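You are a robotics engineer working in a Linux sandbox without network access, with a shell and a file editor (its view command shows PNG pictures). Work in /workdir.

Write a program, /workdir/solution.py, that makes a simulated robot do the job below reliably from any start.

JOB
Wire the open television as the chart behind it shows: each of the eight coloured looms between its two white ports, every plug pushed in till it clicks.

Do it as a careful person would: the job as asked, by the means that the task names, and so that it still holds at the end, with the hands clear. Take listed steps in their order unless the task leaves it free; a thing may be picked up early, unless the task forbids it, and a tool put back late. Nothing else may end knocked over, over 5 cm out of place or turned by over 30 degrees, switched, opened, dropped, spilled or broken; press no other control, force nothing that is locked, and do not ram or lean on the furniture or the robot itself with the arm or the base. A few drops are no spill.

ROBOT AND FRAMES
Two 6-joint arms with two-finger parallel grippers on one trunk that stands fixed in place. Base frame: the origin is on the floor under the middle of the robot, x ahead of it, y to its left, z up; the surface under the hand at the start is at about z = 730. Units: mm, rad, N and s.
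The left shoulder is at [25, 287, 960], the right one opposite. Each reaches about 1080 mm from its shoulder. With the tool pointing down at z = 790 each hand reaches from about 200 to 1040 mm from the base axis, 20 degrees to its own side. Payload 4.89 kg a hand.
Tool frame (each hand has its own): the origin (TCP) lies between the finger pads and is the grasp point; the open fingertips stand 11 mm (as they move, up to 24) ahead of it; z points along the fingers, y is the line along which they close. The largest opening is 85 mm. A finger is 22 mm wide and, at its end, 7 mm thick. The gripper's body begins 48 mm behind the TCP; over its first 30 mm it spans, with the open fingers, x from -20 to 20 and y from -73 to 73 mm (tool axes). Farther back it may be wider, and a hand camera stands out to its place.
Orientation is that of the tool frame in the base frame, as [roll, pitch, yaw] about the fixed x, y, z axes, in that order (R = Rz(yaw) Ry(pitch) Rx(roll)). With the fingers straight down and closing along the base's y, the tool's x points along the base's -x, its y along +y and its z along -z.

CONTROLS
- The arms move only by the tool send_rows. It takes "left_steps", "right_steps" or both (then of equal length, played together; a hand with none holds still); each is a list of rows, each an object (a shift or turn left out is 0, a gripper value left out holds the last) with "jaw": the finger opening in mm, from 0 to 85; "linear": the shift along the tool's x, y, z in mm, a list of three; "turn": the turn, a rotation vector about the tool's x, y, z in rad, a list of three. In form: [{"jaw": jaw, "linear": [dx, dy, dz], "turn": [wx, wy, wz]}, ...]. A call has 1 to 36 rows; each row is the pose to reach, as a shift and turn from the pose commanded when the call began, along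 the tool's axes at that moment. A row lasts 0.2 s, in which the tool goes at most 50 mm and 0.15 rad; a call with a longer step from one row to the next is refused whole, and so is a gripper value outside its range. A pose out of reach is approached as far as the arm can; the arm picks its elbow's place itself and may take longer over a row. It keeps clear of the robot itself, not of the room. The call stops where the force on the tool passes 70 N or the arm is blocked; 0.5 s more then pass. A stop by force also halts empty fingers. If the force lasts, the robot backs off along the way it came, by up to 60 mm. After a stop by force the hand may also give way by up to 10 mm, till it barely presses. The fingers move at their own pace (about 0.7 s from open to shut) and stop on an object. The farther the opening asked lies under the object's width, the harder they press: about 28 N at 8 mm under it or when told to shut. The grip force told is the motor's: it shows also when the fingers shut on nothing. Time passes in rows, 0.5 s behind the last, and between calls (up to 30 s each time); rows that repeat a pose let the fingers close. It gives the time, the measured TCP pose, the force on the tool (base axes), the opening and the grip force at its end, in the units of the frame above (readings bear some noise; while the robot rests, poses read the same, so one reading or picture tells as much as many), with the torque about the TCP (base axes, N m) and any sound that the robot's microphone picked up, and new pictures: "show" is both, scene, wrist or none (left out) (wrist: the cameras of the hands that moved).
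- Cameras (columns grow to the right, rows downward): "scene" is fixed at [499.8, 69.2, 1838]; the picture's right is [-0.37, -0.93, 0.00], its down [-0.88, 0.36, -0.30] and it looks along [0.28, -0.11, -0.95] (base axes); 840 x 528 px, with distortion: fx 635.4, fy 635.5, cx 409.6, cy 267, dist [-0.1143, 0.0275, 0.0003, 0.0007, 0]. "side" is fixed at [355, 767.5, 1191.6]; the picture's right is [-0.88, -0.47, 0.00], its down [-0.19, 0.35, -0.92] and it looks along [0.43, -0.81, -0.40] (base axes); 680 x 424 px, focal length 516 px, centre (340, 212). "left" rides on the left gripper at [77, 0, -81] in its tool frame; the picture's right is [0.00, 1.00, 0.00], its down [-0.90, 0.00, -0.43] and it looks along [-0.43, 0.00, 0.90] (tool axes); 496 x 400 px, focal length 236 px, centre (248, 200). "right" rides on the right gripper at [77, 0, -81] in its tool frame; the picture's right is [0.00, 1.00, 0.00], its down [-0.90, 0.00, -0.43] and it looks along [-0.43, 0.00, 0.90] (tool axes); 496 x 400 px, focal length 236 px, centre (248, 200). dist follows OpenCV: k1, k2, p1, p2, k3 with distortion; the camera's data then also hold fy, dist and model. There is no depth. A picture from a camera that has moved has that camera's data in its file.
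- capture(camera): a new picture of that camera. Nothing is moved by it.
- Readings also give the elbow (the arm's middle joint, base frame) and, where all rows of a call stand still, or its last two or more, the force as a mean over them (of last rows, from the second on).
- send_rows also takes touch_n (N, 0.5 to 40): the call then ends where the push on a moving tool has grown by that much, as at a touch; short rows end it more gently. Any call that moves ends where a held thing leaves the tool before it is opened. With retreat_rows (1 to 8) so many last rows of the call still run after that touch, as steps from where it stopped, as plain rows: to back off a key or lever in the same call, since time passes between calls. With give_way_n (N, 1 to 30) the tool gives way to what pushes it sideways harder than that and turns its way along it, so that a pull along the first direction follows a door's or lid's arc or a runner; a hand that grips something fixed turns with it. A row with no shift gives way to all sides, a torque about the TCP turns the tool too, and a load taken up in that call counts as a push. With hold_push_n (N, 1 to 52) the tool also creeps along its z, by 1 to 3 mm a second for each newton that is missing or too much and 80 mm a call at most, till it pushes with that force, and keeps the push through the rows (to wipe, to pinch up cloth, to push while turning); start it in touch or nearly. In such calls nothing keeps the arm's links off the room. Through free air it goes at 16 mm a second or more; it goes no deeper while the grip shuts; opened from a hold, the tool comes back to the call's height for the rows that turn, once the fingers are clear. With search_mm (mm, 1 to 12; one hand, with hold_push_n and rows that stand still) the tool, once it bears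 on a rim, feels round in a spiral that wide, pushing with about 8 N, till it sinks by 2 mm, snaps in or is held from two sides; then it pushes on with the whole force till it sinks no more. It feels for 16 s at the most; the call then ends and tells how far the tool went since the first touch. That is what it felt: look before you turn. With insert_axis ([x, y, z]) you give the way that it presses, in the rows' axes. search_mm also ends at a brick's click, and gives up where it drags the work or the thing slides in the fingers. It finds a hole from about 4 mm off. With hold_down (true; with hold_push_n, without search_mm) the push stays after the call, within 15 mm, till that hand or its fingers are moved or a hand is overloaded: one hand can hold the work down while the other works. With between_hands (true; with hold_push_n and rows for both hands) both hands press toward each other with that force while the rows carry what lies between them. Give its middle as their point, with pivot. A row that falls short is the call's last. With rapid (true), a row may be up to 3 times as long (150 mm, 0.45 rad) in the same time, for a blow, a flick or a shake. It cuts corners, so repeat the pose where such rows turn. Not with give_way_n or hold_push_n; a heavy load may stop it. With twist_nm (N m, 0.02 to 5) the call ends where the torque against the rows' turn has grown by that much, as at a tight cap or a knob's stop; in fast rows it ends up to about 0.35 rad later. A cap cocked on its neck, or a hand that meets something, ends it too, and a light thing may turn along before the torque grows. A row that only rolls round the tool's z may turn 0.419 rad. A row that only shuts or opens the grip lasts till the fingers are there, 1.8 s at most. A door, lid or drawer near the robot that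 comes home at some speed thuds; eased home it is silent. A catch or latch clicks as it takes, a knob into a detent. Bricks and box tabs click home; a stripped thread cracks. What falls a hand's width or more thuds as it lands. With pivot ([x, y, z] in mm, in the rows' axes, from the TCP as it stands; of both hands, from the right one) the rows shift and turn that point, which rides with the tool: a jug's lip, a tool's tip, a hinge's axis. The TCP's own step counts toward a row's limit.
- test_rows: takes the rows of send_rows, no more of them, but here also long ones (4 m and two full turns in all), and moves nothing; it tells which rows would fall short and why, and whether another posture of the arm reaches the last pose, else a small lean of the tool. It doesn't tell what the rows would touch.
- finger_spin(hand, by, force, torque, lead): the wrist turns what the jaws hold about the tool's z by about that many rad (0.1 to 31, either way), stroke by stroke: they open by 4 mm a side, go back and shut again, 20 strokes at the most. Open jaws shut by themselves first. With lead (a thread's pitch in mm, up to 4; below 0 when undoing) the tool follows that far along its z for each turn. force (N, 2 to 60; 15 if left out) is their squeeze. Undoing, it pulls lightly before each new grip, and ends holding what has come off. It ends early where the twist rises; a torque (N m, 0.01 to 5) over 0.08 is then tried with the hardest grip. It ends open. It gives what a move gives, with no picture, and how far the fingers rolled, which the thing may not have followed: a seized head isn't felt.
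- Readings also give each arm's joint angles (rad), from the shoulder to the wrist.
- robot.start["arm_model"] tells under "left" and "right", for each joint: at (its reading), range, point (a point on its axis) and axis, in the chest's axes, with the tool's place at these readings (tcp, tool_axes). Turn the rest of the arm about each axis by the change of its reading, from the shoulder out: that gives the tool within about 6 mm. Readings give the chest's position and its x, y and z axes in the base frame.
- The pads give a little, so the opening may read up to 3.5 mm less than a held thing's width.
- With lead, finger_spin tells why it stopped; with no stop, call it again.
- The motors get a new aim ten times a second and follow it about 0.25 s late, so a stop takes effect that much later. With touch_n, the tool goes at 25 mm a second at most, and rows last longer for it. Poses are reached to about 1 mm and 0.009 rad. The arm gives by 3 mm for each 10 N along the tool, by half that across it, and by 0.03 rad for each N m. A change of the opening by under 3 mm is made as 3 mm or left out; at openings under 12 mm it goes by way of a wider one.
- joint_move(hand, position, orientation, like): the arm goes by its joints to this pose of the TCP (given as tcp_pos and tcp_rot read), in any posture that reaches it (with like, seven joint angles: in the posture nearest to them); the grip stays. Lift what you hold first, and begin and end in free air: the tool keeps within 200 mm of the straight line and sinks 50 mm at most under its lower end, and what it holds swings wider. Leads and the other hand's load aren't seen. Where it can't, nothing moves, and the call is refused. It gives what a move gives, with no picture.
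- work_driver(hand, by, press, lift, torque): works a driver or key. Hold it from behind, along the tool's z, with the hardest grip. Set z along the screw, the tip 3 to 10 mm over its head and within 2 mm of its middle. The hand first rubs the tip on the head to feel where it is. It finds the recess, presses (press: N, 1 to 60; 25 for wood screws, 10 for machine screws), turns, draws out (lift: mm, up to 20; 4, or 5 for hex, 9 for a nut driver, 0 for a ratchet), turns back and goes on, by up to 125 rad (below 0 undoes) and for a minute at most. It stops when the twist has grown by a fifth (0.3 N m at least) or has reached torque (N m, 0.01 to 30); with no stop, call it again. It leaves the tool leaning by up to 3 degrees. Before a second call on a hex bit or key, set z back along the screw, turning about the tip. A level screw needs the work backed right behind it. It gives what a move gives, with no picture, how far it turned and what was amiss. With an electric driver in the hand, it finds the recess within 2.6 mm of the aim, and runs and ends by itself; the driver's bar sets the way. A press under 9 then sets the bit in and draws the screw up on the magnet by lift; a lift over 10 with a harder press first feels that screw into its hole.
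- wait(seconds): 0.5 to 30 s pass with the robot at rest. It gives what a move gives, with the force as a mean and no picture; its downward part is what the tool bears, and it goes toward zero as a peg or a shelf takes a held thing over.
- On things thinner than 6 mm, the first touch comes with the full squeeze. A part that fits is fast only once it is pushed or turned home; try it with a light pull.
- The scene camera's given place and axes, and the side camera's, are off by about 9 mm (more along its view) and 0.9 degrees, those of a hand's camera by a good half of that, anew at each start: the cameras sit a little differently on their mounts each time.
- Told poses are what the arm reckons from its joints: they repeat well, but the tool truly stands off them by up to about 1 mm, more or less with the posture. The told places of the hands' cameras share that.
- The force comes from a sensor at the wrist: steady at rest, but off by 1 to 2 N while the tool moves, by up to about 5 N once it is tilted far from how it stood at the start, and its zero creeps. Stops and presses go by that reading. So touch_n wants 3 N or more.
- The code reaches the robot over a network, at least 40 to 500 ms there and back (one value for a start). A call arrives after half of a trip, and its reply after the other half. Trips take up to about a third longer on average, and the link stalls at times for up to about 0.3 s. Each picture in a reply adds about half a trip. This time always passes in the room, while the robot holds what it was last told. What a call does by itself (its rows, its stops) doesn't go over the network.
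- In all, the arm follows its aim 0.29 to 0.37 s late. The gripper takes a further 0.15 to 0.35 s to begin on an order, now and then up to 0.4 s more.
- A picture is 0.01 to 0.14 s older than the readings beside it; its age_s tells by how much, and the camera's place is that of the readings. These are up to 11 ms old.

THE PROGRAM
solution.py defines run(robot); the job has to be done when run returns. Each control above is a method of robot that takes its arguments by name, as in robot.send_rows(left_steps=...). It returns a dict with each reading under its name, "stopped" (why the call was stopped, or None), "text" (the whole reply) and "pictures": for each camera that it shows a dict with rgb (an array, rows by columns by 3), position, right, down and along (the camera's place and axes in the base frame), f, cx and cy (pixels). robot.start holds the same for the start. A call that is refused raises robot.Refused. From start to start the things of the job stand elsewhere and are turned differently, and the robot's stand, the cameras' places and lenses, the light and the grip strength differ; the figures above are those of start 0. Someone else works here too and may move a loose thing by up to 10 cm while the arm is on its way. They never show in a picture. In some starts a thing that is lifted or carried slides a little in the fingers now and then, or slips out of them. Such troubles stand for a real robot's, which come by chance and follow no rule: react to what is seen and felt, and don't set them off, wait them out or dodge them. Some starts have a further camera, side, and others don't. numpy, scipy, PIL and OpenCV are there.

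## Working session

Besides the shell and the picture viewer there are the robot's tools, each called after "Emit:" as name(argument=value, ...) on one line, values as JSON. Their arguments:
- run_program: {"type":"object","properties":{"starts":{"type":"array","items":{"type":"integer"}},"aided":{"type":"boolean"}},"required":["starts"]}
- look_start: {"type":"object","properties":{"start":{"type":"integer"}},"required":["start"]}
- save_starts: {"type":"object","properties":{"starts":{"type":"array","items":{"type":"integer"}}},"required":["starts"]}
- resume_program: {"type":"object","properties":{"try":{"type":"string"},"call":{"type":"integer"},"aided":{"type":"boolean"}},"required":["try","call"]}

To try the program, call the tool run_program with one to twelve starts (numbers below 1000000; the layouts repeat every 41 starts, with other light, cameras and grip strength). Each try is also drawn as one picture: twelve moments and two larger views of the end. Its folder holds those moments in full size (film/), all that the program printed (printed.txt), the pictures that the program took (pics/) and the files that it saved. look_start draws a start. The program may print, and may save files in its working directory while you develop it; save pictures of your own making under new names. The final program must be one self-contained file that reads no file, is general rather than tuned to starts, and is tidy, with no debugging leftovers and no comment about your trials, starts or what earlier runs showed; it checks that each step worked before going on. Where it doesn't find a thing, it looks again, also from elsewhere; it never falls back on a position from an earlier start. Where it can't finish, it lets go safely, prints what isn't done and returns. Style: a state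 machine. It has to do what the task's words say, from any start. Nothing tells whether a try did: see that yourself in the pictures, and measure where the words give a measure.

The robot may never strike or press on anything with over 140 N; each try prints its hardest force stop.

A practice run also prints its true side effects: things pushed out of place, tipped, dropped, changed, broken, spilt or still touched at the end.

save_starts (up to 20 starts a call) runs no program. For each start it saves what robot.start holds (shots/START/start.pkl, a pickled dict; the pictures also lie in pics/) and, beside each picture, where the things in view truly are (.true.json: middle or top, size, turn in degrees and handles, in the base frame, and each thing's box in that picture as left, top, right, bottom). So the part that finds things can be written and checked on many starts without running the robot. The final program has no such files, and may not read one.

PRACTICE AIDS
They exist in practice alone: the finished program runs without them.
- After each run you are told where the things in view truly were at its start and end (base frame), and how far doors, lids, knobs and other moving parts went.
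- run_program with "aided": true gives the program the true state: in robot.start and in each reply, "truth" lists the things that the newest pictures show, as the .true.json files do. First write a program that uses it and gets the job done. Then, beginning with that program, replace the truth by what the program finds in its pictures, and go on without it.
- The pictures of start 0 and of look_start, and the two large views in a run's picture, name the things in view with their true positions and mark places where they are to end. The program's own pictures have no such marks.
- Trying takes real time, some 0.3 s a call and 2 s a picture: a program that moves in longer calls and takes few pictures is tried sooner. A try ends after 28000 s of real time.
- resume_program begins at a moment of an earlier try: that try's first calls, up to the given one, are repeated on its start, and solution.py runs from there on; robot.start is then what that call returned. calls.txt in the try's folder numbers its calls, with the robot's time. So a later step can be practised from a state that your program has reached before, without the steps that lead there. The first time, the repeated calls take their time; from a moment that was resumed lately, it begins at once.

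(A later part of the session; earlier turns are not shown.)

```bash
cd /workdir/dev; cat parts/p0.py parts/p1.py parts/p2.py
```

```text
"""Wire the open television: eight coloured looms, sixteen plugs.

The hand cameras are calibrated against the television itself.  From then on
a state machine surveys the looms, plans one plug at a time, picks it up,
carries it to its port and pushes it in till it clicks.

Lengths are in mm, angles in rad, forces in N.  A frame is a 4 x 4 matrix.
Unless a name says otherwise, places are given in the television's frame: its
origin is on the floor under the set's middle, x points at the chart, y left.
"""
import itertools
from collections import Counter
from copy import copy
from dataclasses import dataclass, field
from enum import Enum, auto
from functools import lru_cache, partial

import cv2
import numpy as np
from numpy.linalg import inv, norm
from scipy import ndimage, sparse
from scipy.sparse.csgraph import dijkstra
from scipy.spatial.distance import cdist
from scipy.spatial.transform import Rotation

# ---------------------------------------------------------------- geometry

UP = np.array([0.0, 0.0, 1.0])
FINGERS_DOWN = np.diag([-1.0, 1.0, -1.0])


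def frame(position=(0, 0, 0), yaw=0.0, pitch=0.0, roll=0.0):
    result = np.eye(4)
    result[:3, :3] = Rotation.from_euler("ZYX", [yaw, pitch, roll]).as_matrix()
    result[:3, 3] = position
    return result


def nudge(step):
    """The frame for a shift and a rotation vector, six numbers in all."""
    result = frame(step[:3])
    result[:3, :3] = Rotation.from_rotvec(step[3:]).as_matrix()
    return result


def difference(start, end):
    """The nudge, along the axes of one frame, that leads to another."""
    step = inv(start) @ end
    return np.r_[step[:3, 3], Rotation.from_matrix(step[:3, :3]).as_rotvec()]


def apply(transform, points):
    return np.asarray(points) @ transform[:3, :3].T + transform[:3, 3]


def shifted(transform, shift):
    result = transform.copy()
    result[:3, 3] += shift
    return result


def heading(angle):
    return np.array([np.cos(angle), np.sin(angle), 0.0])


def yaw_of(transform):
    return np.arctan2(transform[1, 0], transform[0, 0])


def pitch_of(transform):
    return -np.arcsin(np.clip(transform[2, 0], -1, 1))


def roll_of(transform):
    """The roll of a thing that is the same upside down."""
    return wrap(2 * np.arctan2(transform[2, 1], transform[2, 2])) / 2


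def bearing_of(vector):
    return np.arctan2(vector[1], vector[0])


def distance(one, other):
    """How far two frames lie apart, seen from above."""
    return norm(one[:2, 3] - other[:2, 3])


def wrap(angle):
    return (angle + np.pi) % (2 * np.pi) - np.pi


def tool_frame(position, yaw=0.0, lean=0.0, roll=0.0):
    """Fingers down.  The camera looks toward yaw; a lean points them there."""
    result = frame(position, yaw, -lean, roll)
    result[:3, :3] = result[:3, :3] @ FINGERS_DOWN
    return result


def box_corners(xs, ys, zs):
    return np.array(list(itertools.product(xs, ys, zs)), float)


# ------------------------------------------------------- the things at hand

BENCH, PAN, BOARD, PORT_AXIS, PORT_TOP = 730.0, 760.0, 768.0, 773.6, 779.0
PORT_DEPTH = 10.3

# A plug's frame: origin in its middle, x toward its nose, z across its faces.
PLUG_REAR, PLUG_SHOULDER, PLUG_NOSE = -12.5, 5.5, 12.5
PLUG_HALF, NOSE_HALF = 5.0, 2.8
CORD = 4.0

LEFTWARD, RIGHTWARD, AWAY, TOWARD = np.pi / 2, -np.pi / 2, 0.0, np.pi


@dataclass(frozen=True)
class Port:
    """The middle of a port's mouth and the way in which its plug goes in."""
    name: str
    x: float
    y: float
    inward: float

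    def seat(self, short_by=0.0):
        """The frame of a plug that is home, or that far short of it."""
        back = (PLUG_SHOULDER + short_by) * heading(self.inward)
        return frame(np.array([self.x, self.y, PORT_AXIS]) - back, self.inward)


@dataclass(frozen=True)
class Loom:
    """The span lies between the middles of the two plugs."""
    name: str
    colour: tuple
    width: float
    pins: int
    span: float
    ports: tuple


# The wiring that the chart shows, in the order in which it is best done.
LOOMS = (
    Loom("green", (45, 114, 62), 12.5, 3, 265,
         (Port("SPK L", -97, 96, TOWARD), Port("MAIN", 9, -104.3, AWAY))),
    Loom("purple", (85, 53, 110), 12.5, 3, 170,
         (Port("KEYS", -97, -176.1, TOWARD), Port("MAIN", 9, -194.1, AWAY))),
    Loom("brown", (111, 74, 52), 17, 4, 168,
         (Port("SWITCH", -97, 187.1, TOWARD), Port("POWER", 9, 150, AWAY))),
    Loom("yellow", (148, 122, 20), 12.5, 3, 170,
         (Port("SPK R", -97, -96.3, TOWARD), Port("MAIN", 9, -149.1, AWAY))),
    Loom("pink", (210, 122, 157), 17, 4, 188,
         (Port("LIGHT", -97, 40.2, TOWARD), Port("POWER", 25, 85, LEFTWARD))),
    Loom("red", (168, 52, 48), 22, 5, 188,
         (Port("POWER", 107, 85, LEFTWARD), Port("MAIN", 107, -75, RIGHTWARD))),
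    Loom("orange", (172, 94, 34), 17, 4, 188,
         (Port("POWER", 65, 85, LEFTWARD), Port("MAIN", 69, -75, RIGHTWARD))),
    Loom("blue", (42, 66, 135), 22, 5, 188,
         (Port("PANEL", -97, -37.2, TOWARD), Port("MAIN", 31, -75, RIGHTWARD))),
)

# Rectangles as x from, x to, y from, y to.
CASE, PAN_AREA = (-139, 139, -226, 226), (-132, 132, -219, 219)
BOARDS = {
    "POWER": (9, 127, 85, 212), "MAIN": (9, 127, -212, -75),
    "SWITCH": (-127, -97, 162, 212), "SPK L": (-127, -97, 81, 153),
    "LIGHT": (-127, -97, 7.8, 72), "PANEL": (-127, -97, -70, -4.2),
    "SPK R": (-127, -97, -153, -81), "KEYS": (-127, -97, -211.8, -162.2),
}
# Brackets, the chart's foot and the parts on the boards, with their heights.
FITTINGS = (
    ((-155, -139, 138, 202), 756), ((-155, -139, -202, -138), 756),
    ((139, 170, -222, 222), 756),
    ((32, 124, 110, 208), 800), ((62, 104, -182, -140), 786),
    ((76, 127, -212, -185), 782), ((-127, -97, 108, 153), 784),
    ((-127, -97, -153, -108), 784),
)
CHART_FOOT, CHART_SLOPE, CHART_HALF, CHART_TOP = 160.0, 0.28, 222.0, 1040.0
BENCH_AREA = (-190, 258, -575, 575)
BACK_WALL, RIGHT_WALL = (258, 900, -900, 900), (-900, 900, -900, -585)
DOOR = (-900, -226, -900, -562)


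def within(rectangle, x, y, margin=0.0):
    x0, x1, y0, y1 = rectangle
    return ((x > x0 - margin) & (x < x1 + margin)
            & (y > y0 - margin) & (y < y1 + margin))


def solids():
    """The boxes that stand on the bench or the pan, each as a rectangle and
    the heights of its foot and its top."""
    for rectangle in BOARDS.values():
        yield rectangle, BOARD - 2, BOARD
    for rectangle, top in FITTINGS:
        yield rectangle, BOARD if top > PAN else BENCH, top
    for loom in LOOMS:
        half = loom.width / 2 + 1.3
        for port in loom.ports:
            corners = apply(frame((port.x, port.y, 0), port.inward),
                            [(0, -half, 0), (PORT_DEPTH, half, 0)])
            yield np.sort(corners, axis=0).T[:2].ravel(), BOARD, PORT_TOP


SOLIDS = tuple(solids())


def floor_height(x, y):
    return np.where(within(CASE, x, y), PAN, BENCH)


# ------------------------------------------------------------------- hands

JAW_OPEN, EMPTY_JAW = 85.0, 0.2
WRIST_TURN_LIMIT = 2.98
WRIST_RADIUS = 64.0
SOUNDS = ("snap", "pop")


def fingertip(jaw):
    """How far the fingertips stand ahead of the TCP."""
    return float(np.interp(jaw, [22, 30, 40, 50, 60, 85],
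                           [24, 23.5, 22.4, 20.8, 18.7, 11]))


def finger_pieces(jaw):
    """Both fingers as convex sets of corners in the tool's frame."""
    inner, tip = jaw / 2, fingertip(jaw)
    sections = ((tip, 11, inner, inner + 8),
                (tip - 9, 11, inner, inner + 12.5),
                (tip - 21, 11, inner, inner + 15.5),
                (tip - 36, 12, inner, inner + 19),
                (tip - 46, 16, inner, inner + 29),
                (-62, 20, inner * 0.6, max(inner + 29, 62)))
    for side in (-1, 1):
        rings = [box_corners((-half, half), (side * near, side * far), (z,))
                 for z, half, near, far in sections]
        for lower, upper in zip(rings, rings[1:]):
            yield np.vstack([lower, upper])


def sample(image, pixels, blend=cv2.INTER_LINEAR):
    """An image's values at a grid of pixels; zero outside it."""
    return cv2.remap(image, np.float32(pixels), None, blend)


@dataclass
class View:
    """A picture from a hand's camera."""
    hand: "Hand"
    rgb: np.ndarray
    lens: tuple
    tool_in_base: np.ndarray
    jaw: float
    correction: np.ndarray = field(default_factory=lambda: np.eye(4))

    def __post_init__(self):
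        """Mask what the fingers leave in sight."""
        self.clear = np.zeros(self.rgb.shape[:2], np.uint8)
        self.clear[2:-2, 2:-2] = 255
        for piece in finger_pieces(self.jaw):
            self.paint(self.clear, apply(inv(self.hand.mount), piece), 0)

    @property
    def tool(self):
        return self.hand.base_to_tv @ self.tool_in_base @ self.correction

    @property
    def camera(self):
        return self.tool @ self.hand.mount

    def pixels(self, points_in_camera):
        """Column and row, with the first pixel's middle at 0, 0."""
        f, cx, cy = self.lens
        depth = np.maximum(points_in_camera[..., 2:], 1.0)
        return f * points_in_camera[..., :2] / depth + (cx - 0.5, cy - 0.5)

    def project(self, points):
        return self.pixels(apply(inv(self.camera), points))

    def locate(self, column, row, height):
        """The points at this height that these pixels show."""
        f, cx, cy = self.lens
        camera = self.camera
        rays = np.stack(np.broadcast_arrays(column + 0.5 - cx, row + 0.5 - cy, f),
                        axis=-1) @ camera[:3, :3].T
        lengths = (height - camera[2, 3]) / np.minimum(rays[..., 2], -1.0)
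        return camera[:3, 3] + rays * lengths[..., None]

    def scale(self, points):
        """Pixels to the millimetre."""
        depth = apply(inv(self.camera), points)[..., 2]
        return self.lens[0] / np.maximum(depth, 1.0)

    def paint(self, image, corners, value):
        """Fill the outline of a convex body given in the camera's frame."""
        ahead = corners[:, 2] > 5
        cuts = [a + (b - a) * (5 - a[2]) / (b[2] - a[2])
                for a in corners[ahead] for b in corners[~ahead]]
        if ahead.any():
            outline = self.pixels(np.vstack([corners[ahead], *cuts]))
            cv2.fillConvexPoly(image, cv2.convexHull(np.int32(outline * 8)),
                               value, shift=3)

    def cover(self, corners):
        """Mark what a convex body hides as out of sight."""
        self.paint(self.clear, apply(inv(self.camera), corners), 0)

    def read(self, image, points, blend=cv2.INTER_LINEAR):
        """What an image of this view holds where the points appear."""
        spots = self.project(points)
        if spots.ndim == 3:
            return sample(image, spots, blend)
        return sample(image, spots[None], blend)[0]

    def shows(self, points):
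        return self.read(self.clear, points) > 250


class Hand:
    """One arm with its gripper and camera."""

    def __init__(self, robot, side):
        self.robot, self.side = robot, side
        self.sign = 1 if side == "left" else -1
        self.base_to_tv = np.eye(4)
        self.surroundings = None
        self.gain = np.ones(3, np.float32)
        self.heard = set()
        self.note(robot.start)
        picture = robot.start["pictures"][side]
        camera = frame(picture["position"])
        axes = [picture[name] for name in ("right", "down", "along")]
        camera[:3, :3] = Rotation.from_matrix(np.transpose(axes)).as_matrix()
        self.mount = self.told_mount = inv(self.tool_in_base) @ camera
        self.measure_links(robot.start)

    def measure_links(self, start):
        model = start["arm_model"][self.side]
        points, across = np.array(model["point"]), np.array(model["axis"][1])
        flat = points - np.outer(points @ across, across)
        self.shoulder = points[0] + start["chest position"]
        self.arm_length = norm(flat[3] - flat[1]) + norm(flat[4] - flat[3])
        self.wrist_offset = abs((points[6] - points[0]) @ across)
        to_tcp = np.array(model["tcp"]) - points[5]
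        self.wrist_length = abs(to_tcp @ model["axis"][5])
        self.hand_length = abs(to_tcp @ model["axis"][6])

    def note(self, reply):
        roll, pitch, yaw = reply[self.side + "_tcp_rot"]
        self.tool_in_base = frame(reply[self.side + "_tcp_pos"], yaw, pitch, roll)
        self.jaw = reply[self.side + "_gripper_width"]
        self.stopped = reply["stopped"]
        self.heard |= {sound for sound in SOUNDS if sound in str(reply.get("heard"))}

    @property
    def tool(self):
        return self.base_to_tv @ self.tool_in_base

    def posture(self, tool):
        """For a tool frame: the reach to spare, the bearing of the arm's
        plane, the turn of the last joint and the middles of the wrist's
        three housings."""
        shoulder = apply(self.base_to_tv, self.shoulder)
        wrist = tool[:3, 3] - self.hand_length * tool[:3, 2] - shoulder
        sine = min(1.0, self.wrist_offset / np.hypot(wrist[0], wrist[1]))
        bearing = np.arctan2(wrist[1], wrist[0]) + self.sign * np.arcsin(sine)
        across = heading(bearing + np.pi / 2)
        link = np.cross(tool[:3, 2], across)
        link /= norm(link)
        inner = wrist - self.wrist_length * link
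        forearm_end = inner + self.sign * self.wrist_offset * across
        turn = np.arctan2(link @ -tool[:3, 1], link @ -tool[:3, 0])
        return (self.arm_length - norm(forearm_end), bearing, turn,
                shoulder + [wrist, inner, forearm_end])

    def reaches(self, tool, spare=4.0):
        slack, _, turn, _ = self.posture(tool)
        return slack >= spare and abs(turn) < WRIST_TURN_LIMIT

    def within_reach(self, tool):
        """The tool frame, drawn toward the shoulder as far as need be."""
        for _ in range(3):
            slack, bearing, _, _ = self.posture(tool)
            if slack < 2:
                tool = shifted(tool, (slack - 2) * heading(bearing))
        return tool

    def eased(self, tool):
        """The tool frame, tilted toward the shoulder and away from the wall
        as far as the arm needs."""
        def tilted(tool, axis, enough):
            for tilt in np.arange(0, 0.61, 0.05):
                result = tool.copy()
                result[:3, :3] = (Rotation.from_rotvec(tilt * heading(axis)).as_matrix()
                                  @ tool[:3, :3])
                if enough(*self.posture(result)):
                    break
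            return result

        edge = RIGHT_WALL[3] + WRIST_RADIUS + 4
        tool = tilted(tool, self.posture(tool)[1] - np.pi / 2,
                      lambda slack, bearing, turn, wrist: slack > 10)
        return tilted(tool, TOWARD,
                      lambda slack, bearing, turn, wrist: wrist[:, 1].min() > edge)

    def coordinates(self, tool):
        """Position, yaw, lean and roll; the yaw counts the wrist's turns."""
        _, bearing, turn, _ = self.posture(tool)
        upright = Rotation.from_matrix(tool[:3, :3] @ FINGERS_DOWN)
        yaw, pitch, roll = upright.as_euler("ZYX")
        yaw = bearing + turn + wrap(yaw - bearing - turn)
        return np.r_[tool[:3, 3], yaw, -pitch, roll]

    def path(self, waypoints, step=42.0):
        """The tool frames of the rows that lead through the waypoints."""
        stations = [self.coordinates(tool) for tool in waypoints]
        for start, end in zip(stations, stations[1:]):
            change = end - start
            count = max(norm(change[:3]) / step, norm(change[3:]) / 0.135, 1)
            for share in np.linspace(0, 1, int(np.ceil(count)) + 1)[1:]:
                now = start + share * change
                yield self.within_reach(tool_frame(now[:3], *now[3:]))

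    def paced(self, tools):
        """Divide the rows near obstacles, and where the arm is so nearly
        straight that its elbow would have to move fast."""
        tools = [self.tool, *tools]
        gaps = [max(0.0, self.surroundings.gap(self, tool, self.jaw)) if self.surroundings
                else np.inf for tool in tools]
        bends = np.sqrt([8 * max(0.0, self.posture(tool)[0]) / self.arm_length for tool in tools])
        for i, (before, after) in enumerate(zip(tools, tools[1:])):
            change = difference(before, after)
            size = max(norm(change[:3]), 310 * norm(change[3:]))
            longest = 14 + min(*gaps[i:i + 2], 30)
            parts = max(size / longest, abs(bends[i + 1] - bends[i]) / 0.15, 1)
            for share in np.linspace(0, 1, int(np.ceil(parts)) + 1)[1:]:
                yield before @ nudge(share * change)

    def move(self, *waypoints, step=42.0, jaw=None, hold=0, **options):
        """Go through the waypoints; False if the robot stopped on the way."""
        pending = list(self.paced(self.path([self.tool, *waypoints], step)))
        pending += [pending[-1]] * hold
        while pending:
            rows = []
            while pending and len(rows) < 36:
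                change = difference(self.tool, pending[0])
                if rows and norm(change[3:]) > 2.9:
                    break
                pending.pop(0)
                rows.append({"linear": change[:3].tolist(),
                             "turn": change[3:].tolist()})
            if jaw is not None:
                rows[0]["jaw"] = float(jaw)
            if not self.send(rows, **options):
                return False
        return True

    def send(self, rows, **options):
        self.note(self.robot.send_rows(**{self.side + "_steps": rows}, **options))
        return not self.stopped

    def set_jaw(self, jaw):
        self.send([{"jaw": float(jaw)}] * 4)

    def look(self):
        picture = self.robot.capture(camera=self.side)["pictures"][self.side]
        return View(self, np.float32(picture["rgb"]),
                    (picture["f"], picture["cx"], picture["cy"]),
                    self.tool_in_base, self.jaw)
```

```bash
cd /workdir/dev; cat parts/p9.py; cat tail.py
```

```text
# ----------------------------------------------------------------- looking

def aimed(hand, orientation, target, angles, length):
    """The tool frame whose camera sees a target from this far, at these
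    angles forward and sideways from the fingers; and the line of sight."""
    sight = orientation[:3, :3] @ (-np.tan(angles[0]), np.tan(angles[1]), 1)
    sight /= norm(sight)
    eye = (orientation @ hand.mount)[:3, 3]
    return shifted(orientation, target - length * sight - eye), sight


def close_viewpoints(grip, obstacles):
    """Two tool frames near a grip that see its piece from different angles."""
    hand, target = grip.hand, grip.piece[:3, 3]
    upright = tool_frame(target + 80 * UP, hand.coordinates(grip.tool)[3])
    options = []
    for (cost, orientation), angles in itertools.product(
            ((0, grip.tool), (0.3, upright), (0.4, hand.eased(upright))),
            ((0.02, 0), (0.12, 0.4), (0.12, -0.4), (0.25, 0), (0.45, 0), (0.62, 0))):
        for length in (145, 165, 190, 220):
            tool, sight = aimed(hand, orientation, target, angles, length)
            if (sight[2] < -0.65 and tool[2, 3] > target[2] + 45 and hand.reaches(tool, 12)
                    and obstacles.gap(hand, tool, JAW_OPEN) > 14):
                options.append((cost + abs(angles[1]) + length / 100, sight, tool))
                break

    def drawback(pair):
        (cost, sight, _), (other_cost, other_sight, _) = pair
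        return cost + other_cost + 5 * max(0.0, 0.6 - norm(sight - other_sight))

    pair = min(itertools.combinations(options, 2), key=drawback, default=())
    return [tool for _, _, tool in pair]


# Where to look from, for each area: x, y, z and the way the camera looks.
LOOKOUTS = {
    "pan": ((0, 0, 890, AWAY),),
    "left": ((20, 410, 880, RIGHTWARD), (20, 290, 880, RIGHTWARD)),
    "right": ((20, -400, 880, LEFTWARD), (20, -290, 880, LEFTWARD)),
    "pan, closer": ((-10, 130, 870, AWAY), (-10, -130, 870, AWAY), (-30, 0, 870, TOWARD)),
    "edges": ((-110, 330, 890, AWAY), (70, 330, 890, AWAY), (-110, 0, 890, AWAY),
              (-110, -330, 890, AWAY), (70, -330, 890, AWAY)),
}
PORT_LOOKOUTS = ((-35, -150, 850, AWAY), (-35, -50, 850, AWAY), (75, -60, 850, AWAY),
                 (75, 65, 850, AWAY), (-35, 50, 850, AWAY), (-35, 150, 850, AWAY))
# For the left hand, mirrored for the right: x, y, z, yaw and lean.
CALIBRATION_POSES = ((-20, 90, 960, -0.26, 0.17), (-60, 120, 890, -1.4, 0),
                     (-30, 150, 860, -2.44, 0), (-50, 110, 870, 1.05, 0),
                     (-10, 130, 860, 0, 0.35))
# In the base frame.
SEARCH_SPOTS = ((660, 20, 1030), (600, -100, 1080), (660, 200, 1060), (560, 60, 1120))
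SEARCH_AREA = (400, 1200, -750, 550)
PARKING = (400, 340, 1060)


# ------------------------------------------------------- the state machine

class State(Enum):
    FIND_SET = auto()
    CALIBRATE = auto()
    SURVEY = auto()
    PLAN = auto()
    INSPECT = auto()
    GRASP = auto()
    CARRY = auto()
    ALIGN = auto()
    INSERT = auto()
    PUT_DOWN = auto()
    TURN_OVER = auto()
    RELEASE = auto()
    VERIFY = auto()
    FINISH = auto()


MOST_ATTEMPTS = 20
HARD_PORT = 0.7
# For each attempt at a port: the push and the width of the search.
PUSHES = ((22, 2.5), (26, 4), (34, 4))
GIVE = 0.42  # of the arm, in mm for each N
CRUISE = 850.0


class Wiring:
    """Each state is the method of its name and returns the next state."""

    def __init__(self, robot):
        self.hands = [Hand(robot, "left"), Hand(robot, "right")]
        self.hand = self.hands[0]
        self.layout = Layout()
        self.stale = ["right", "pan", "left"]
        self.plan_made = self.holding = None
        self.failures, self.twists = [], {}
        self.attempts, self.shifts = Counter(), Counter()
        self.calibrations = self.searches = self.checks = 0
        self.doubts = self.pushes = self.upsets = 0

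    def step(self, state):
        """A state that is broken off is followed by a fresh look."""
        try:
            return getattr(self, state.name.lower())()
        except (self.hand.robot.Refused, ValueError) as error:
            print(f"{state.name} was broken off: {error}")
        self.upsets += 1
        if state is State.FINISH:
            return None
        if self.upsets > 3 or state in (State.FIND_SET, State.CALIBRATE):
            return State.FINISH
        self.stale = ["pan", "left", "right"]
        return State.PUT_DOWN if self.holding else State.SURVEY

    # Moving an empty hand

    def park(self, hand):
        spot = tool_frame(np.multiply(PARKING, (1, hand.sign, 1)))
        self.steer(hand, hand.base_to_tv @ spot, JAW_OPEN)

    def travel(self, hand, goal, jaw=JAW_OPEN):
        """Only one hand is over the bench at a time."""
        if hand is not self.hand:
            self.park(self.hand)
        self.hand = hand
        return self.steer(hand, goal, jaw)

    def steer(self, hand, goal, jaw):
        """Take the shortest of three ways that is clear."""
        def raised(tool):
            return shifted(tool, max(0.0, CRUISE - tool[2, 3]) * UP)

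        def in_the_open(tool):
            x, y, z, yaw = hand.coordinates(tool)[:4]
            return tool_frame((min(x, -20), max(y, -360), max(z, CRUISE + 30)), yaw)

        here, obstacles = hand.tool, Obstacles(self.layout)
        widest = max(jaw, hand.jaw)
        gap = min(12.0, *(obstacles.gap(hand, tool, widest) - 1 for tool in (here, goal)))
        for way in ([], [raised(here), raised(goal)],
                    [raised(here), in_the_open(here), in_the_open(goal), raised(goal)]):
            if obstacles.passes(hand, [here, *way, goal], widest, gap):
                break
        return hand.move(*way, goal, jaw=jaw, hold=1)

    def look_from(self, x, y, z, yaw):
        """A picture by the hand that is best placed to take it."""
        tool = tool_frame((x, y, z), yaw)
        hand = min(self.hands, key=lambda hand: (
            not hand.reaches(tool), hand.sign * y < -200, hand is not self.hand))
        self.travel(hand, hand.eased(tool))
        return hand.look()

    # Getting ready

    def find_set(self):
        left, right = self.hands
        right.move(tool_frame(np.multiply(PARKING, (1, -1, 1))), jaw=JAW_OPEN)
        for spot in SEARCH_SPOTS:
            left.move(tool_frame(spot), jaw=JAW_OPEN, hold=1)
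            place, share = find_boards(left.look(), SEARCH_AREA,
                                       np.radians(np.arange(-20, 21, 2)))
            if share > 0.35:
                for hand in self.hands:
                    hand.base_to_tv, hand.surroundings = inv(place), Obstacles(self.layout)
                return State.CALIBRATE
        print("The television was not found.")
        return State.FINISH

    def calibrate(self):
        """A poor fit is tried again with pictures from a little higher up."""
        views = []
        for hand in self.hands:
            hand.mount = hand.told_mount
            for x, y, z, yaw, lean in CALIBRATION_POSES:
                position = (x, hand.sign * y, z + 12 * self.calibrations)
                self.travel(hand, tool_frame(position, hand.sign * yaw, lean))
                views.append(hand.look())
        if calibrate(self.hands, views) > 0.6 - 0.08 * self.calibrations:
            for hand in self.hands:
                balance_white(hand, [view for view in views if view.hand is hand])
            return State.SURVEY
        self.calibrations += 1
        if self.calibrations < 3:
            return State.CALIBRATE
        print("The cameras could not be calibrated.")
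        return State.FINISH

    # Choosing

    def survey(self):
        for area in dict.fromkeys(self.stale):
            for lookout in LOOKOUTS[area]:
                self.layout.update(Colours(self.look_from(*lookout)))
        self.stale = []
        return State.PLAN

    def ranking(self):
        """The unwired looms, each after those that lie on it.  First come
        those that are begun or lie on the pan, lest they be buried; then one
        with a port so far away that it needs an empty pan."""
        layout, order = self.layout, []

        def patience(loom):
            on_pan = any(area_of(plug.frame) == "pan" for plug in layout.loose(loom))
            hardness = max(map(self.planner(loom).hardness, loom.ports))
            return not layout.seats(loom), not on_pan, hardness < HARD_PORT

        def enter(loom, waiting):
            if loom not in order and loom not in waiting:
                for upper in [] if layout.seats(loom) else layout.covers(loom):
                    enter(upper, waiting + [loom])
                order.append(loom)

        for loom in sorted(filter(layout.open_ports, LOOMS), key=patience):
            enter(loom, [])
        return [loom for loom in order if self.attempts[loom] < MOST_ATTEMPTS]

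    def planner(self, loom):
        return Planner(self.layout, loom, self.hands, self.failures)

    def heard_a_pop(self):
        return any("pop" in hand.heard for hand in self.hands)

    def plan(self):
        self.layout.trace_cords()
        looms = self.ranking()
        if not looms or self.heard_a_pop():
            return State.VERIFY
        for loom in looms:
            if not self.layout.loose(loom) and self.searches < 2:
                break
            self.plan_made = self.planner(loom).best(self.shifts[loom])
            if self.plan_made:
                self.attempts[loom] += 1
                return State.INSPECT
        self.searches += 1
        self.stale = ["pan, closer"] if self.searches == 1 else list(LOOKOUTS)
        return State.SURVEY if self.searches < 4 else State.VERIFY

    def inspect(self):
        """Look at the chosen piece from close by, and plan its grip anew.
        If that turns out much harder, all ways are weighed once more."""
        grip, expected = self.plan_made.grip, self.plan_made.cost
        pictures = []
        for tool in close_viewpoints(grip, Obstacles(self.layout)):
            self.travel(grip.hand, tool)
            pictures.append(Colours(grip.hand.look()))
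        for colours in sorted(pictures, key=lambda colours: colours.view.camera[2, 2]):
            self.layout.update(colours)
        plug = grip.plug and pictures and measure_plug(pictures, grip.loom, grip.piece)
        if plug:
            self.layout.add(plug)
        self.layout.trace_cords()
        if pictures and (plug or not grip.plug):
            self.plan_made = self.planner(grip.loom).best(self.shifts[grip.loom], grip)
            if self.plan_made and self.plan_made.grip.plug in (plug, None):
                self.doubts = (self.doubts + 1) % 3 if self.plan_made.cost > expected + 3 else 0
                return State.PLAN if self.doubts else State.GRASP
        return self.setback(grip)

    def setback(self, grip):
        self.failures.append(grip)
        self.stale.append(area_of(grip.piece))
        return State.SURVEY

    # Handling

    def grasp(self):
        grip = self.plan_made.grip
        hand, up = grip.hand, along_pads(grip.tool)
        self.travel(hand, shifted(grip.tool, 40 * up), grip.jaw)
        hand.move(shifted(grip.tool, 10 * up), hold=1, touch_n=6)
        hand.move(grip.tool, touch_n=4, hold=1)
        if (hand.tool[2, 3] < grip.tool[2, 3] + 2
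                or grip.by_sides and bite(grip.plug, hand.tool) > 0.3):
            hand.set_jaw(0)
            grip.take(hand.tool)
            self.holding, self.pushes = grip, 0
            self.stale = ["pan", area_of(grip.piece)]
            if grip.holds_askew():
                return State.TURN_OVER
            if grip.holds():
                if grip.by_sides:
                    self.measure_held(hand.look(), grip)
                return State.CARRY if self.plan_made.legs else State.INSERT
        self.let_go()
        return self.setback(grip)

    @staticmethod
    def measure_held(view, grip):
        """Find where the plug sits in the fingers.  One picture tells little
        about depth, so changes along the line of sight are doubted."""
        colours, expected = Colours(view), view.tool @ grip.held
        firm, firm_met = fit_plug([colours], grip.loom, expected,
                                  [0.5, 0.4, 0.4, 0.01, 0.015, 0.015], (2, 1.5, 1.5), True)
        slid, slid_met = max((fit_plug([colours], grip.loom, expected @ frame((x, 0, 0)),
                                       [3, 0.4, 3, 0.05, 0.15, 0.015], (4, 3, 2, 1.5, 1.5), True)
                              for x in (-4, 0, 4)), key=lambda entry: entry[1])
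        plug, doubt = (slid, 0.5) if slid_met > firm_met + 0.2 else (firm, 1.0)
        sight = (expected - view.camera)[:3, 3]
        sight /= norm(sight)
        depth = doubt * np.clip((plug - expected)[:3, 3] @ sight, -6, 6)
        grip.held = inv(view.tool) @ shifted(plug, -depth * sight)

    def carry(self):
        plan = self.plan_made
        grip, hand = plan.grip, plan.grip.hand
        self.layout.forget(grip.loom)
        for leg in plan.legs:
            tools, options = plan.tools(leg), {} if leg.hanging else {"touch_n": 9}
            hand.move(*tools, step=32, hold=2, **options)
            if not grip.holds():
                self.stale = ["pan", "left", "right"]
                return State.PUT_DOWN
            if hand.stopped and norm(difference(hand.tool, tools[-1])[:3]) > 12:
                return State.PUT_DOWN
        return State.ALIGN if plan.port else State.RELEASE

    def align(self):
        """See the plug and its port in one picture, and bring them in line."""
        grip, port = self.plan_made.grip, self.plan_made.port
        hand = grip.hand
        view = hand.look()
        self.measure_held(view, grip)
        view.cover(plug_corners(grip.loom, view.tool @ grip.held, 1))
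        for loom in LOOMS:
            for seat in self.layout.seats(loom):
                view.cover(plug_corners(loom, shifted(seat, -7 * seat[:3, 0]), 1))
        register(view, [0.7] * 3 + [0.003] * 3, (2, 1.5, 1.5), 230)
        grip.held = view.correction @ grip.held
        home = grip.carrying(port.seat(1))
        if not hand.reaches(home, 0) or Obstacles(self.layout).gap(hand, home, grip.width) <= 0:
            return State.PUT_DOWN
        if not hand.move(grip.carrying(port.seat(HOVER_SHORT - 1)), hold=1, touch_n=6):
            return State.PUT_DOWN
        hand.move(grip.carrying(port.seat(8.5)), hold=1)
        return State.INSERT

    def insert(self):
        """Push till it clicks: straight at first, then feeling for the mouth,
        and harder at each new attempt."""
        grip, port = self.plan_made.grip, self.plan_made.port
        hand, (push, search) = grip.hand, PUSHES[self.pushes]
        hand.heard.discard("snap")
        if grip.holds():
            hand.move(grip.carrying(port.seat(-GIVE * push)), step=push / 32, hold=1, touch_n=push)
        in_line = norm(difference(port.seat(), hand.tool @ grip.held)[1:3]) < 4.5
        if grip.holds() and in_line and "snap" not in hand.heard:
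            hand.send([{}] * 3, hold_push_n=push, search_mm=search,
                      insert_axis=(heading(port.inward) @ hand.tool[:3, :3]).tolist(),
                      pivot=apply(grip.held, (PLUG_NOSE - 0.5, 0, 0)).tolist())
        if "snap" in hand.heard:
            self.layout.forget(grip.loom)
            self.layout.seated.add(port)
            self.searches = 0
            return State.RELEASE
        self.withdraw(grip, port)
        self.pushes += 1
        again = grip.holds() and in_line and self.pushes < len(PUSHES)
        return State.ALIGN if again else State.PUT_DOWN

    @staticmethod
    def withdraw(grip, port):
        """Straight out of the port, or up if the plug has slid over it."""
        hand, clear = grip.hand, grip.carrying(port.seat(HOVER_SHORT))
        if difference(port.seat(), hand.tool @ grip.held)[0] > 12:
            hand.move(shifted(hand.tool, 30 * UP))
        else:
            for _ in range(3):
                if distance(hand.tool, clear) > 2:
                    hand.move(clear, step=3, hold=1, touch_n=40)
        hand.move(grip.carrying(hover(port)), hold=1, touch_n=20)

    def put_down(self):
        """Lay what is held on a free spot nearby, to take it up afresh."""
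        self.failures.append(self.plan_made.grip)
        if self.plan_made.grip.hand.jaw > EMPTY_JAW:
            self.lower((0,))
        return State.RELEASE

    def turn_over(self):
        """A plug that is held askew is let go nearly flat.  Its cord may
        twist it back, so each attempt goes the other way round."""
        grip = self.plan_made.grip
        last = self.twists.get(grip.loom, np.copysign(0.95, roll_of(grip.plug.frame)))
        self.twists[grip.loom] = -last
        self.failures.append(grip)
        grip.width = grip.hand.jaw
        plan = self.planner(grip.loom).overturning(grip, (-last, last))
        if plan:
            self.plan_made = plan
            return State.CARRY
        self.lower((-last, last, 0))
        return State.RELEASE

    def lower(self, rolls):
        """Bring what is held to the floor, with the first roll that has room."""
        grip = self.plan_made.grip
        hand, planner = grip.hand, self.planner(grip.loom)
        self.layout.forget(grip.loom)
        jaw, start = hand.jaw + RELEASE_PLAY, hand.tool @ grip.held
        places = planner.resting_places(grip, start, (0, 25, 50, 80, 120, 160))[:40]
        for roll, (_, goal) in itertools.product(rolls, places):
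            tool = over_floor(grip.carrying(goal @ frame(roll=roll)), (jaw,),
                              floor_height(*goal[:2, 3]) + TIP_GAP)
            way = [shifted(end, (max(start[2, 3] + 10, goal[2, 3] + 25) - piece[2, 3]) * UP)
                   for end, piece in ((hand.tool, start), (tool, goal))]
            if hand.reaches(tool) and planner.obstacles.passes(hand, [*way, tool], jaw):
                hand.move(*way, touch_n=15)
                hand.move(tool, touch_n=8)
                return

    def release(self):
        plan = self.plan_made
        self.let_go()
        self.shifts[plan.grip.loom] += plan.port is None
        return State.SURVEY

    def let_go(self):
        """Open the fingers a little, if they are shut, and draw them clear."""
        hand = self.hand
        if self.holding:
            hand.set_jaw(max(hand.jaw + RELEASE_PLAY, 12))
            self.holding = None
        hand.move(shifted(hand.tool, 45 * along_pads(hand.tool)), step=25)

    # Ending

    def verify(self):
        """See that every plug which has clicked still sits in its port.  The
        look is stricter once one was heard to come out."""
        pictures = [Colours(self.look_from(*lookout)) for lookout in PORT_LOOKOUTS]
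        limit = 2.2 if self.heard_a_pop() else 4.5
        for hand in self.hands:
            hand.heard.clear()
        loosened = [port for loom in LOOMS for port in loom.ports
                    if port in self.layout.seated and stands_out(pictures, loom, port) > limit]
        self.layout.seated -= set(loosened)
        self.checks += bool(loosened)
        self.stale.append("pan")
        work_left = self.ranking() and self.searches < 4 and self.checks < 8
        return State.SURVEY if work_left else State.FINISH

    def finish(self):
        for loom in LOOMS:
            for port in self.layout.open_ports(loom):
                print(f"Not done: the {loom.name} loom is not plugged into {port.name}.")
        if self.holding:
            self.lower((0,))
            self.let_go()
        self.park(self.hand)


def area_of(piece):
    x, y, _ = piece[:3, 3]
    return "pan" if within(CASE, x, y) else "left" if y > 0 else "right"


def run(robot):
    wiring, state = Wiring(robot), State.FIND_SET
    while state:
        state = wiring.step(state)


# ======================= practice tail =======================
import pickle, time, traceback, copy as _copy
np.set_printoptions(suppress=True, precision=2, linewidth=200)
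_LOG = open('log.txt', 'w'); _N = dict(call=0, view=0, t=0.0, state='')
def log(*a):
    print(f"[{_N['call']} {_N['t']:.0f}s]", *a, file=_LOG, flush=True)
def _rpy(T): return np.degrees(Rotation.from_matrix(T[:3, :3]).as_euler('ZYX'))
def _pose(T): return f'{T[:3,3].round(1)}{_rpy(T).round(1)}'
class _Spy:
    def __init__(s, robot): s.robot = robot; s.start = robot.start; s.Refused = robot.Refused; s.truth = []
    def send_rows(s, **k):
        _N['call'] += 1; r = s.robot.send_rows(**k); _N['t'] = r['time']; s.last = r; return r
    def capture(s, **k):
        _N['call'] += 1; r = s.robot.capture(**k); s.truth = r.get('truth', []); return r
_send, _look = Hand.send, Hand.look; DROP = [0, 0]; _NOTES = []; _rng = np.random.default_rng()
def _send2(h, rows, **o):
    if _N['state'] == 'CARRY' and _rng.random() < DROP[0] and DROP[1] > 0:
        DROP[1] -= 1; k = _rng.integers(1, len(rows) + 1); _send(h, rows[:k], **o); w0 = h.jaw
        _send(h, [{'jaw': w0 + 14}] * 5); _send(h, [{'jaw': 0.0}] * 4); log('!! INJECTED DROP', h.tool[:3, 3].round(), h.jaw); _NOTES.append(f"{_N['call']}:DROP"); return False
    ok = _send(h, rows, **o); r = h.robot.last; h.force = h.base_to_tv[:3, :3] @ r[h.side + '_contact_force']
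    if h.stopped or r.get('heard') or _N['state'] in ('INSERT', 'GRASP', 'PUT_DOWN', 'ALIGN', 'CARRY', 'RELEASE', 'TURN_OVER'):
        c = h.coordinates(h.tool)
        log('   ', h.side[0], len(rows), ' '.join(f'{k[:5]}{v}' for k, v in o.items() if k not in ('insert_axis', 'pivot')), c[:3].round(1), np.degrees(c[3:]).round(1), 'F', h.force.round(1), 'jaw', h.jaw, r.get('heard') or '', (h.stopped or '').split('): ')[-1][:50], *[l[-22:] for l in r['text'].split('\n') if 'first touch' in l])
    return ok
def _look2(h):
    v = _look(h); _N['view'] += 1
    pickle.dump(dict(side=h.side, rgb=np.uint8(v.rgb), lens=v.lens, tool=v.tool_in_base, jaw=v.jaw, truth=h.robot.truth), open('v%03d_%s.pkl' % (_N['view'], _N['state']), 'wb'))
    if _N['state'] not in ('CALIBRATE',): log('    view', _N['view'], h.side[0], v.tool[:3, 3].round())
    return v
Hand.send, Hand.look = _send2, _look2
def _wrap(name, show):
    f = globals()[name]
    def g(*a, **k):
        r = f(*a, **k); show(r, *a, **k); return r
    globals()[name] = g
def _truth(h, loom, P):
    ts = [t for t in h.robot.truth if t['name'] == loom.name + ' plug']
    if not ts: return ''
    t = min(ts, key=lambda t: norm(apply(h.base_to_tv, t['centre']) - P[:3, 3]))
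    return f"TRUE d{(apply(h.base_to_tv, t['centre']) - P[:3, 3]).round(1)} yaw{t.get('yaw', 0) + 90} tilt{t.get('tilt')}"
_wrap('measure_plug', lambda r, pics, loom, near: log('    measured', r and (_pose(r.frame), float(round(r.score, 2)), _truth(pics[0].view.hand, loom, r.frame))))
def _held(r, pics, loom, guess, slack, reaches=(), held=False):
    if held: log('    held', slack[0], difference(guess, r[0]) * (1, 1, 1, 57, 57, 57), round(r[1], 2), _truth(pics[0].view.hand, loom, r[0]))
_wrap('fit_plug', _held)
_wrap('register', lambda r, v, *a: _N['state'] == 'ALIGN' and log('    register', difference(np.eye(4), v.correction) * (1, 1, 1, 57, 57, 57), r.sought, round(r.share_met(inv(v.camera)), 2)))
_wrap('calibrate', lambda r, *a: log('    miss', round(r, 2)))
_wrap('stands_out', lambda r, pics, loom, port: log('    out', loom.name, port.name, round(r, 2)))
def _desc(p):
    if p is None: return None
    g = p.grip; c = g.hand.coordinates(g.tool); e = p.legs[-1].frames if p.legs else [g.piece] * 2
    return f"{g.loom.name} {g.hand.side[0]} {'ends' if g.by_ends else 'plug' if g.plug else 'cord'} {_pose(g.piece)} tool{np.degrees(c[3:]).round()} jaw{g.jaw:.0f} b{bite(g.plug, g.tool) if g.plug else 0:.2f} gc{g.cost:.1f} -> {p.port.name if p.port else np.r_[e[-1][:2,3],np.degrees(yaw_of(e[-1]))].round()} lay{np.degrees(yaw_of(e[1])):.0f} c{p.cost:.1f}"
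_Spy.__reduce__ = lambda s: (dict, ())
def _snapshot(w, state):
    L = w.layout
    d = dict(hands=[{k: v for k, v in vars(h).items() if k not in ('robot', 'surroundings')} for h in w.hands], hand=w.hands.index(w.hand), labels=np.int8(L.labels),
             seated=[(i, j) for i, l in enumerate(LOOMS) for j, p in enumerate(l.ports) if p in L.seated], plugs=[(LOOMS.index(p.loom), p.frame, p.score) for p in L.plugs],
             plain={k: _copy.deepcopy(v) for k, v in vars(w).items() if isinstance(v, (int, float, list, bool)) and k not in ('hands', 'failures')},
             failures=[(LOOMS.index(g.loom), g.piece, g.tool) for g in w.failures],
             counters={k: {LOOMS.index(l): n for l, n in v.items()} for k, v in vars(w).items() if isinstance(v, Counter)}, state=state.name, n=dict(_N))
    import zlib
    open('s%04d_%s.pk' % (_N['call'], state.name), 'wb').write(zlib.compress(pickle.dumps(d)))
def _restore(path, robot):
    import zlib
    d = pickle.loads(zlib.decompress(open(path, 'rb').read())); w = Wiring.__new__(Wiring); w.hands = []
    for v in d['hands']:
        h = Hand.__new__(Hand); vars(h).update(v); h.robot = robot; h.surroundings = Obstacles(Layout()); w.hands.append(h)
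    w.hand = w.hands[d['hand']]; L = w.layout = Layout(); L.labels = d['labels'].astype(int)
    L.seated = {LOOMS[i].ports[j] for i, j in d['seated']}; L.plugs = [Plug(LOOMS[i], f, s) for i, f, s in d['plugs']]
    w.plan_made = w.holding = None; w.upsets = 0; w.doubts = 0; w.twists = {}; vars(w).update(d['plain']); w.failures = [Grip(None, LOOMS[i], None, p, t, 0, 0) for i, p, t in d.get('failures', [])]
    for k, v in d['counters'].items(): setattr(w, k, Counter({LOOMS[i]: n for i, n in v.items()}))
    _N.update(d['n']); return w, State[d['state']]
RESUME = None; STOP = lambda w, state: False; HOOK = None
def run(robot):
    robot = _Spy(robot); t0 = time.time(); cpu = time.process_time(); notes = _NOTES
    w, state = _restore(RESUME, robot) if RESUME else (Wiring(robot), State.FIND_SET)
    try:
        while state and not STOP(w, state):
            if state in (State.SURVEY, State.PLAN, State.VERIFY): _snapshot(w, state)
            _N['state'] = state.name; log(state.name, len(w.layout.seated), w.stale if state is State.SURVEY else '')
            new = (HOOK and HOOK(w, state)) or w.step(state)
            if state is State.CALIBRATE: pickle.dump((w.hands[0].base_to_tv, [(h.mount, h.gain) for h in w.hands]), open('cal.pkl', 'wb'))
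            if state is State.SURVEY: log('    plugs', ' '.join(f'{p.loom.name}{p.frame[:2,3].round()}{p.score:.1f}' for p in w.layout.plugs))
            if state in (State.PLAN, State.INSPECT) and new in (State.INSPECT, State.GRASP): log('    plan', _desc(w.plan_made))
            usual = dict(FIND_SET='CALIBRATE', CALIBRATE='SURVEY', SURVEY='PLAN', PLAN='INSPECT VERIFY', INSPECT='GRASP', GRASP='CARRY', CARRY='ALIGN', ALIGN='INSERT', INSERT='RELEASE', PUT_DOWN='RELEASE', TURN_OVER='RELEASE', RELEASE='SURVEY', VERIFY='FINISH')
            if state is State.CARRY and new is State.RELEASE and not w.plan_made.port and w.plan_made.grip.holds():
                notes.append(f"{_N['call']}:shift({w.plan_made.grip.loom.name})"); log('!!', notes[-1])
            elif new and new.name not in usual.get(state.name, new.name):
                notes.append(f"{_N['call']}:{state.name}>{new.name}({w.plan_made.grip.loom.name if w.plan_made else ''})"); log('!!', notes[-1])
            state = new
    except Exception:
        log(traceback.format_exc()); print(traceback.format_exc()[-900:])
    s = f"seated {len(w.layout.seated)} sim {_N['t']:.0f}s real {time.time()-t0:.0f}s cpu {time.process_time()-cpu:.0f}s " + ' '.join(notes)
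    log('END', s); print(s[:900])
```

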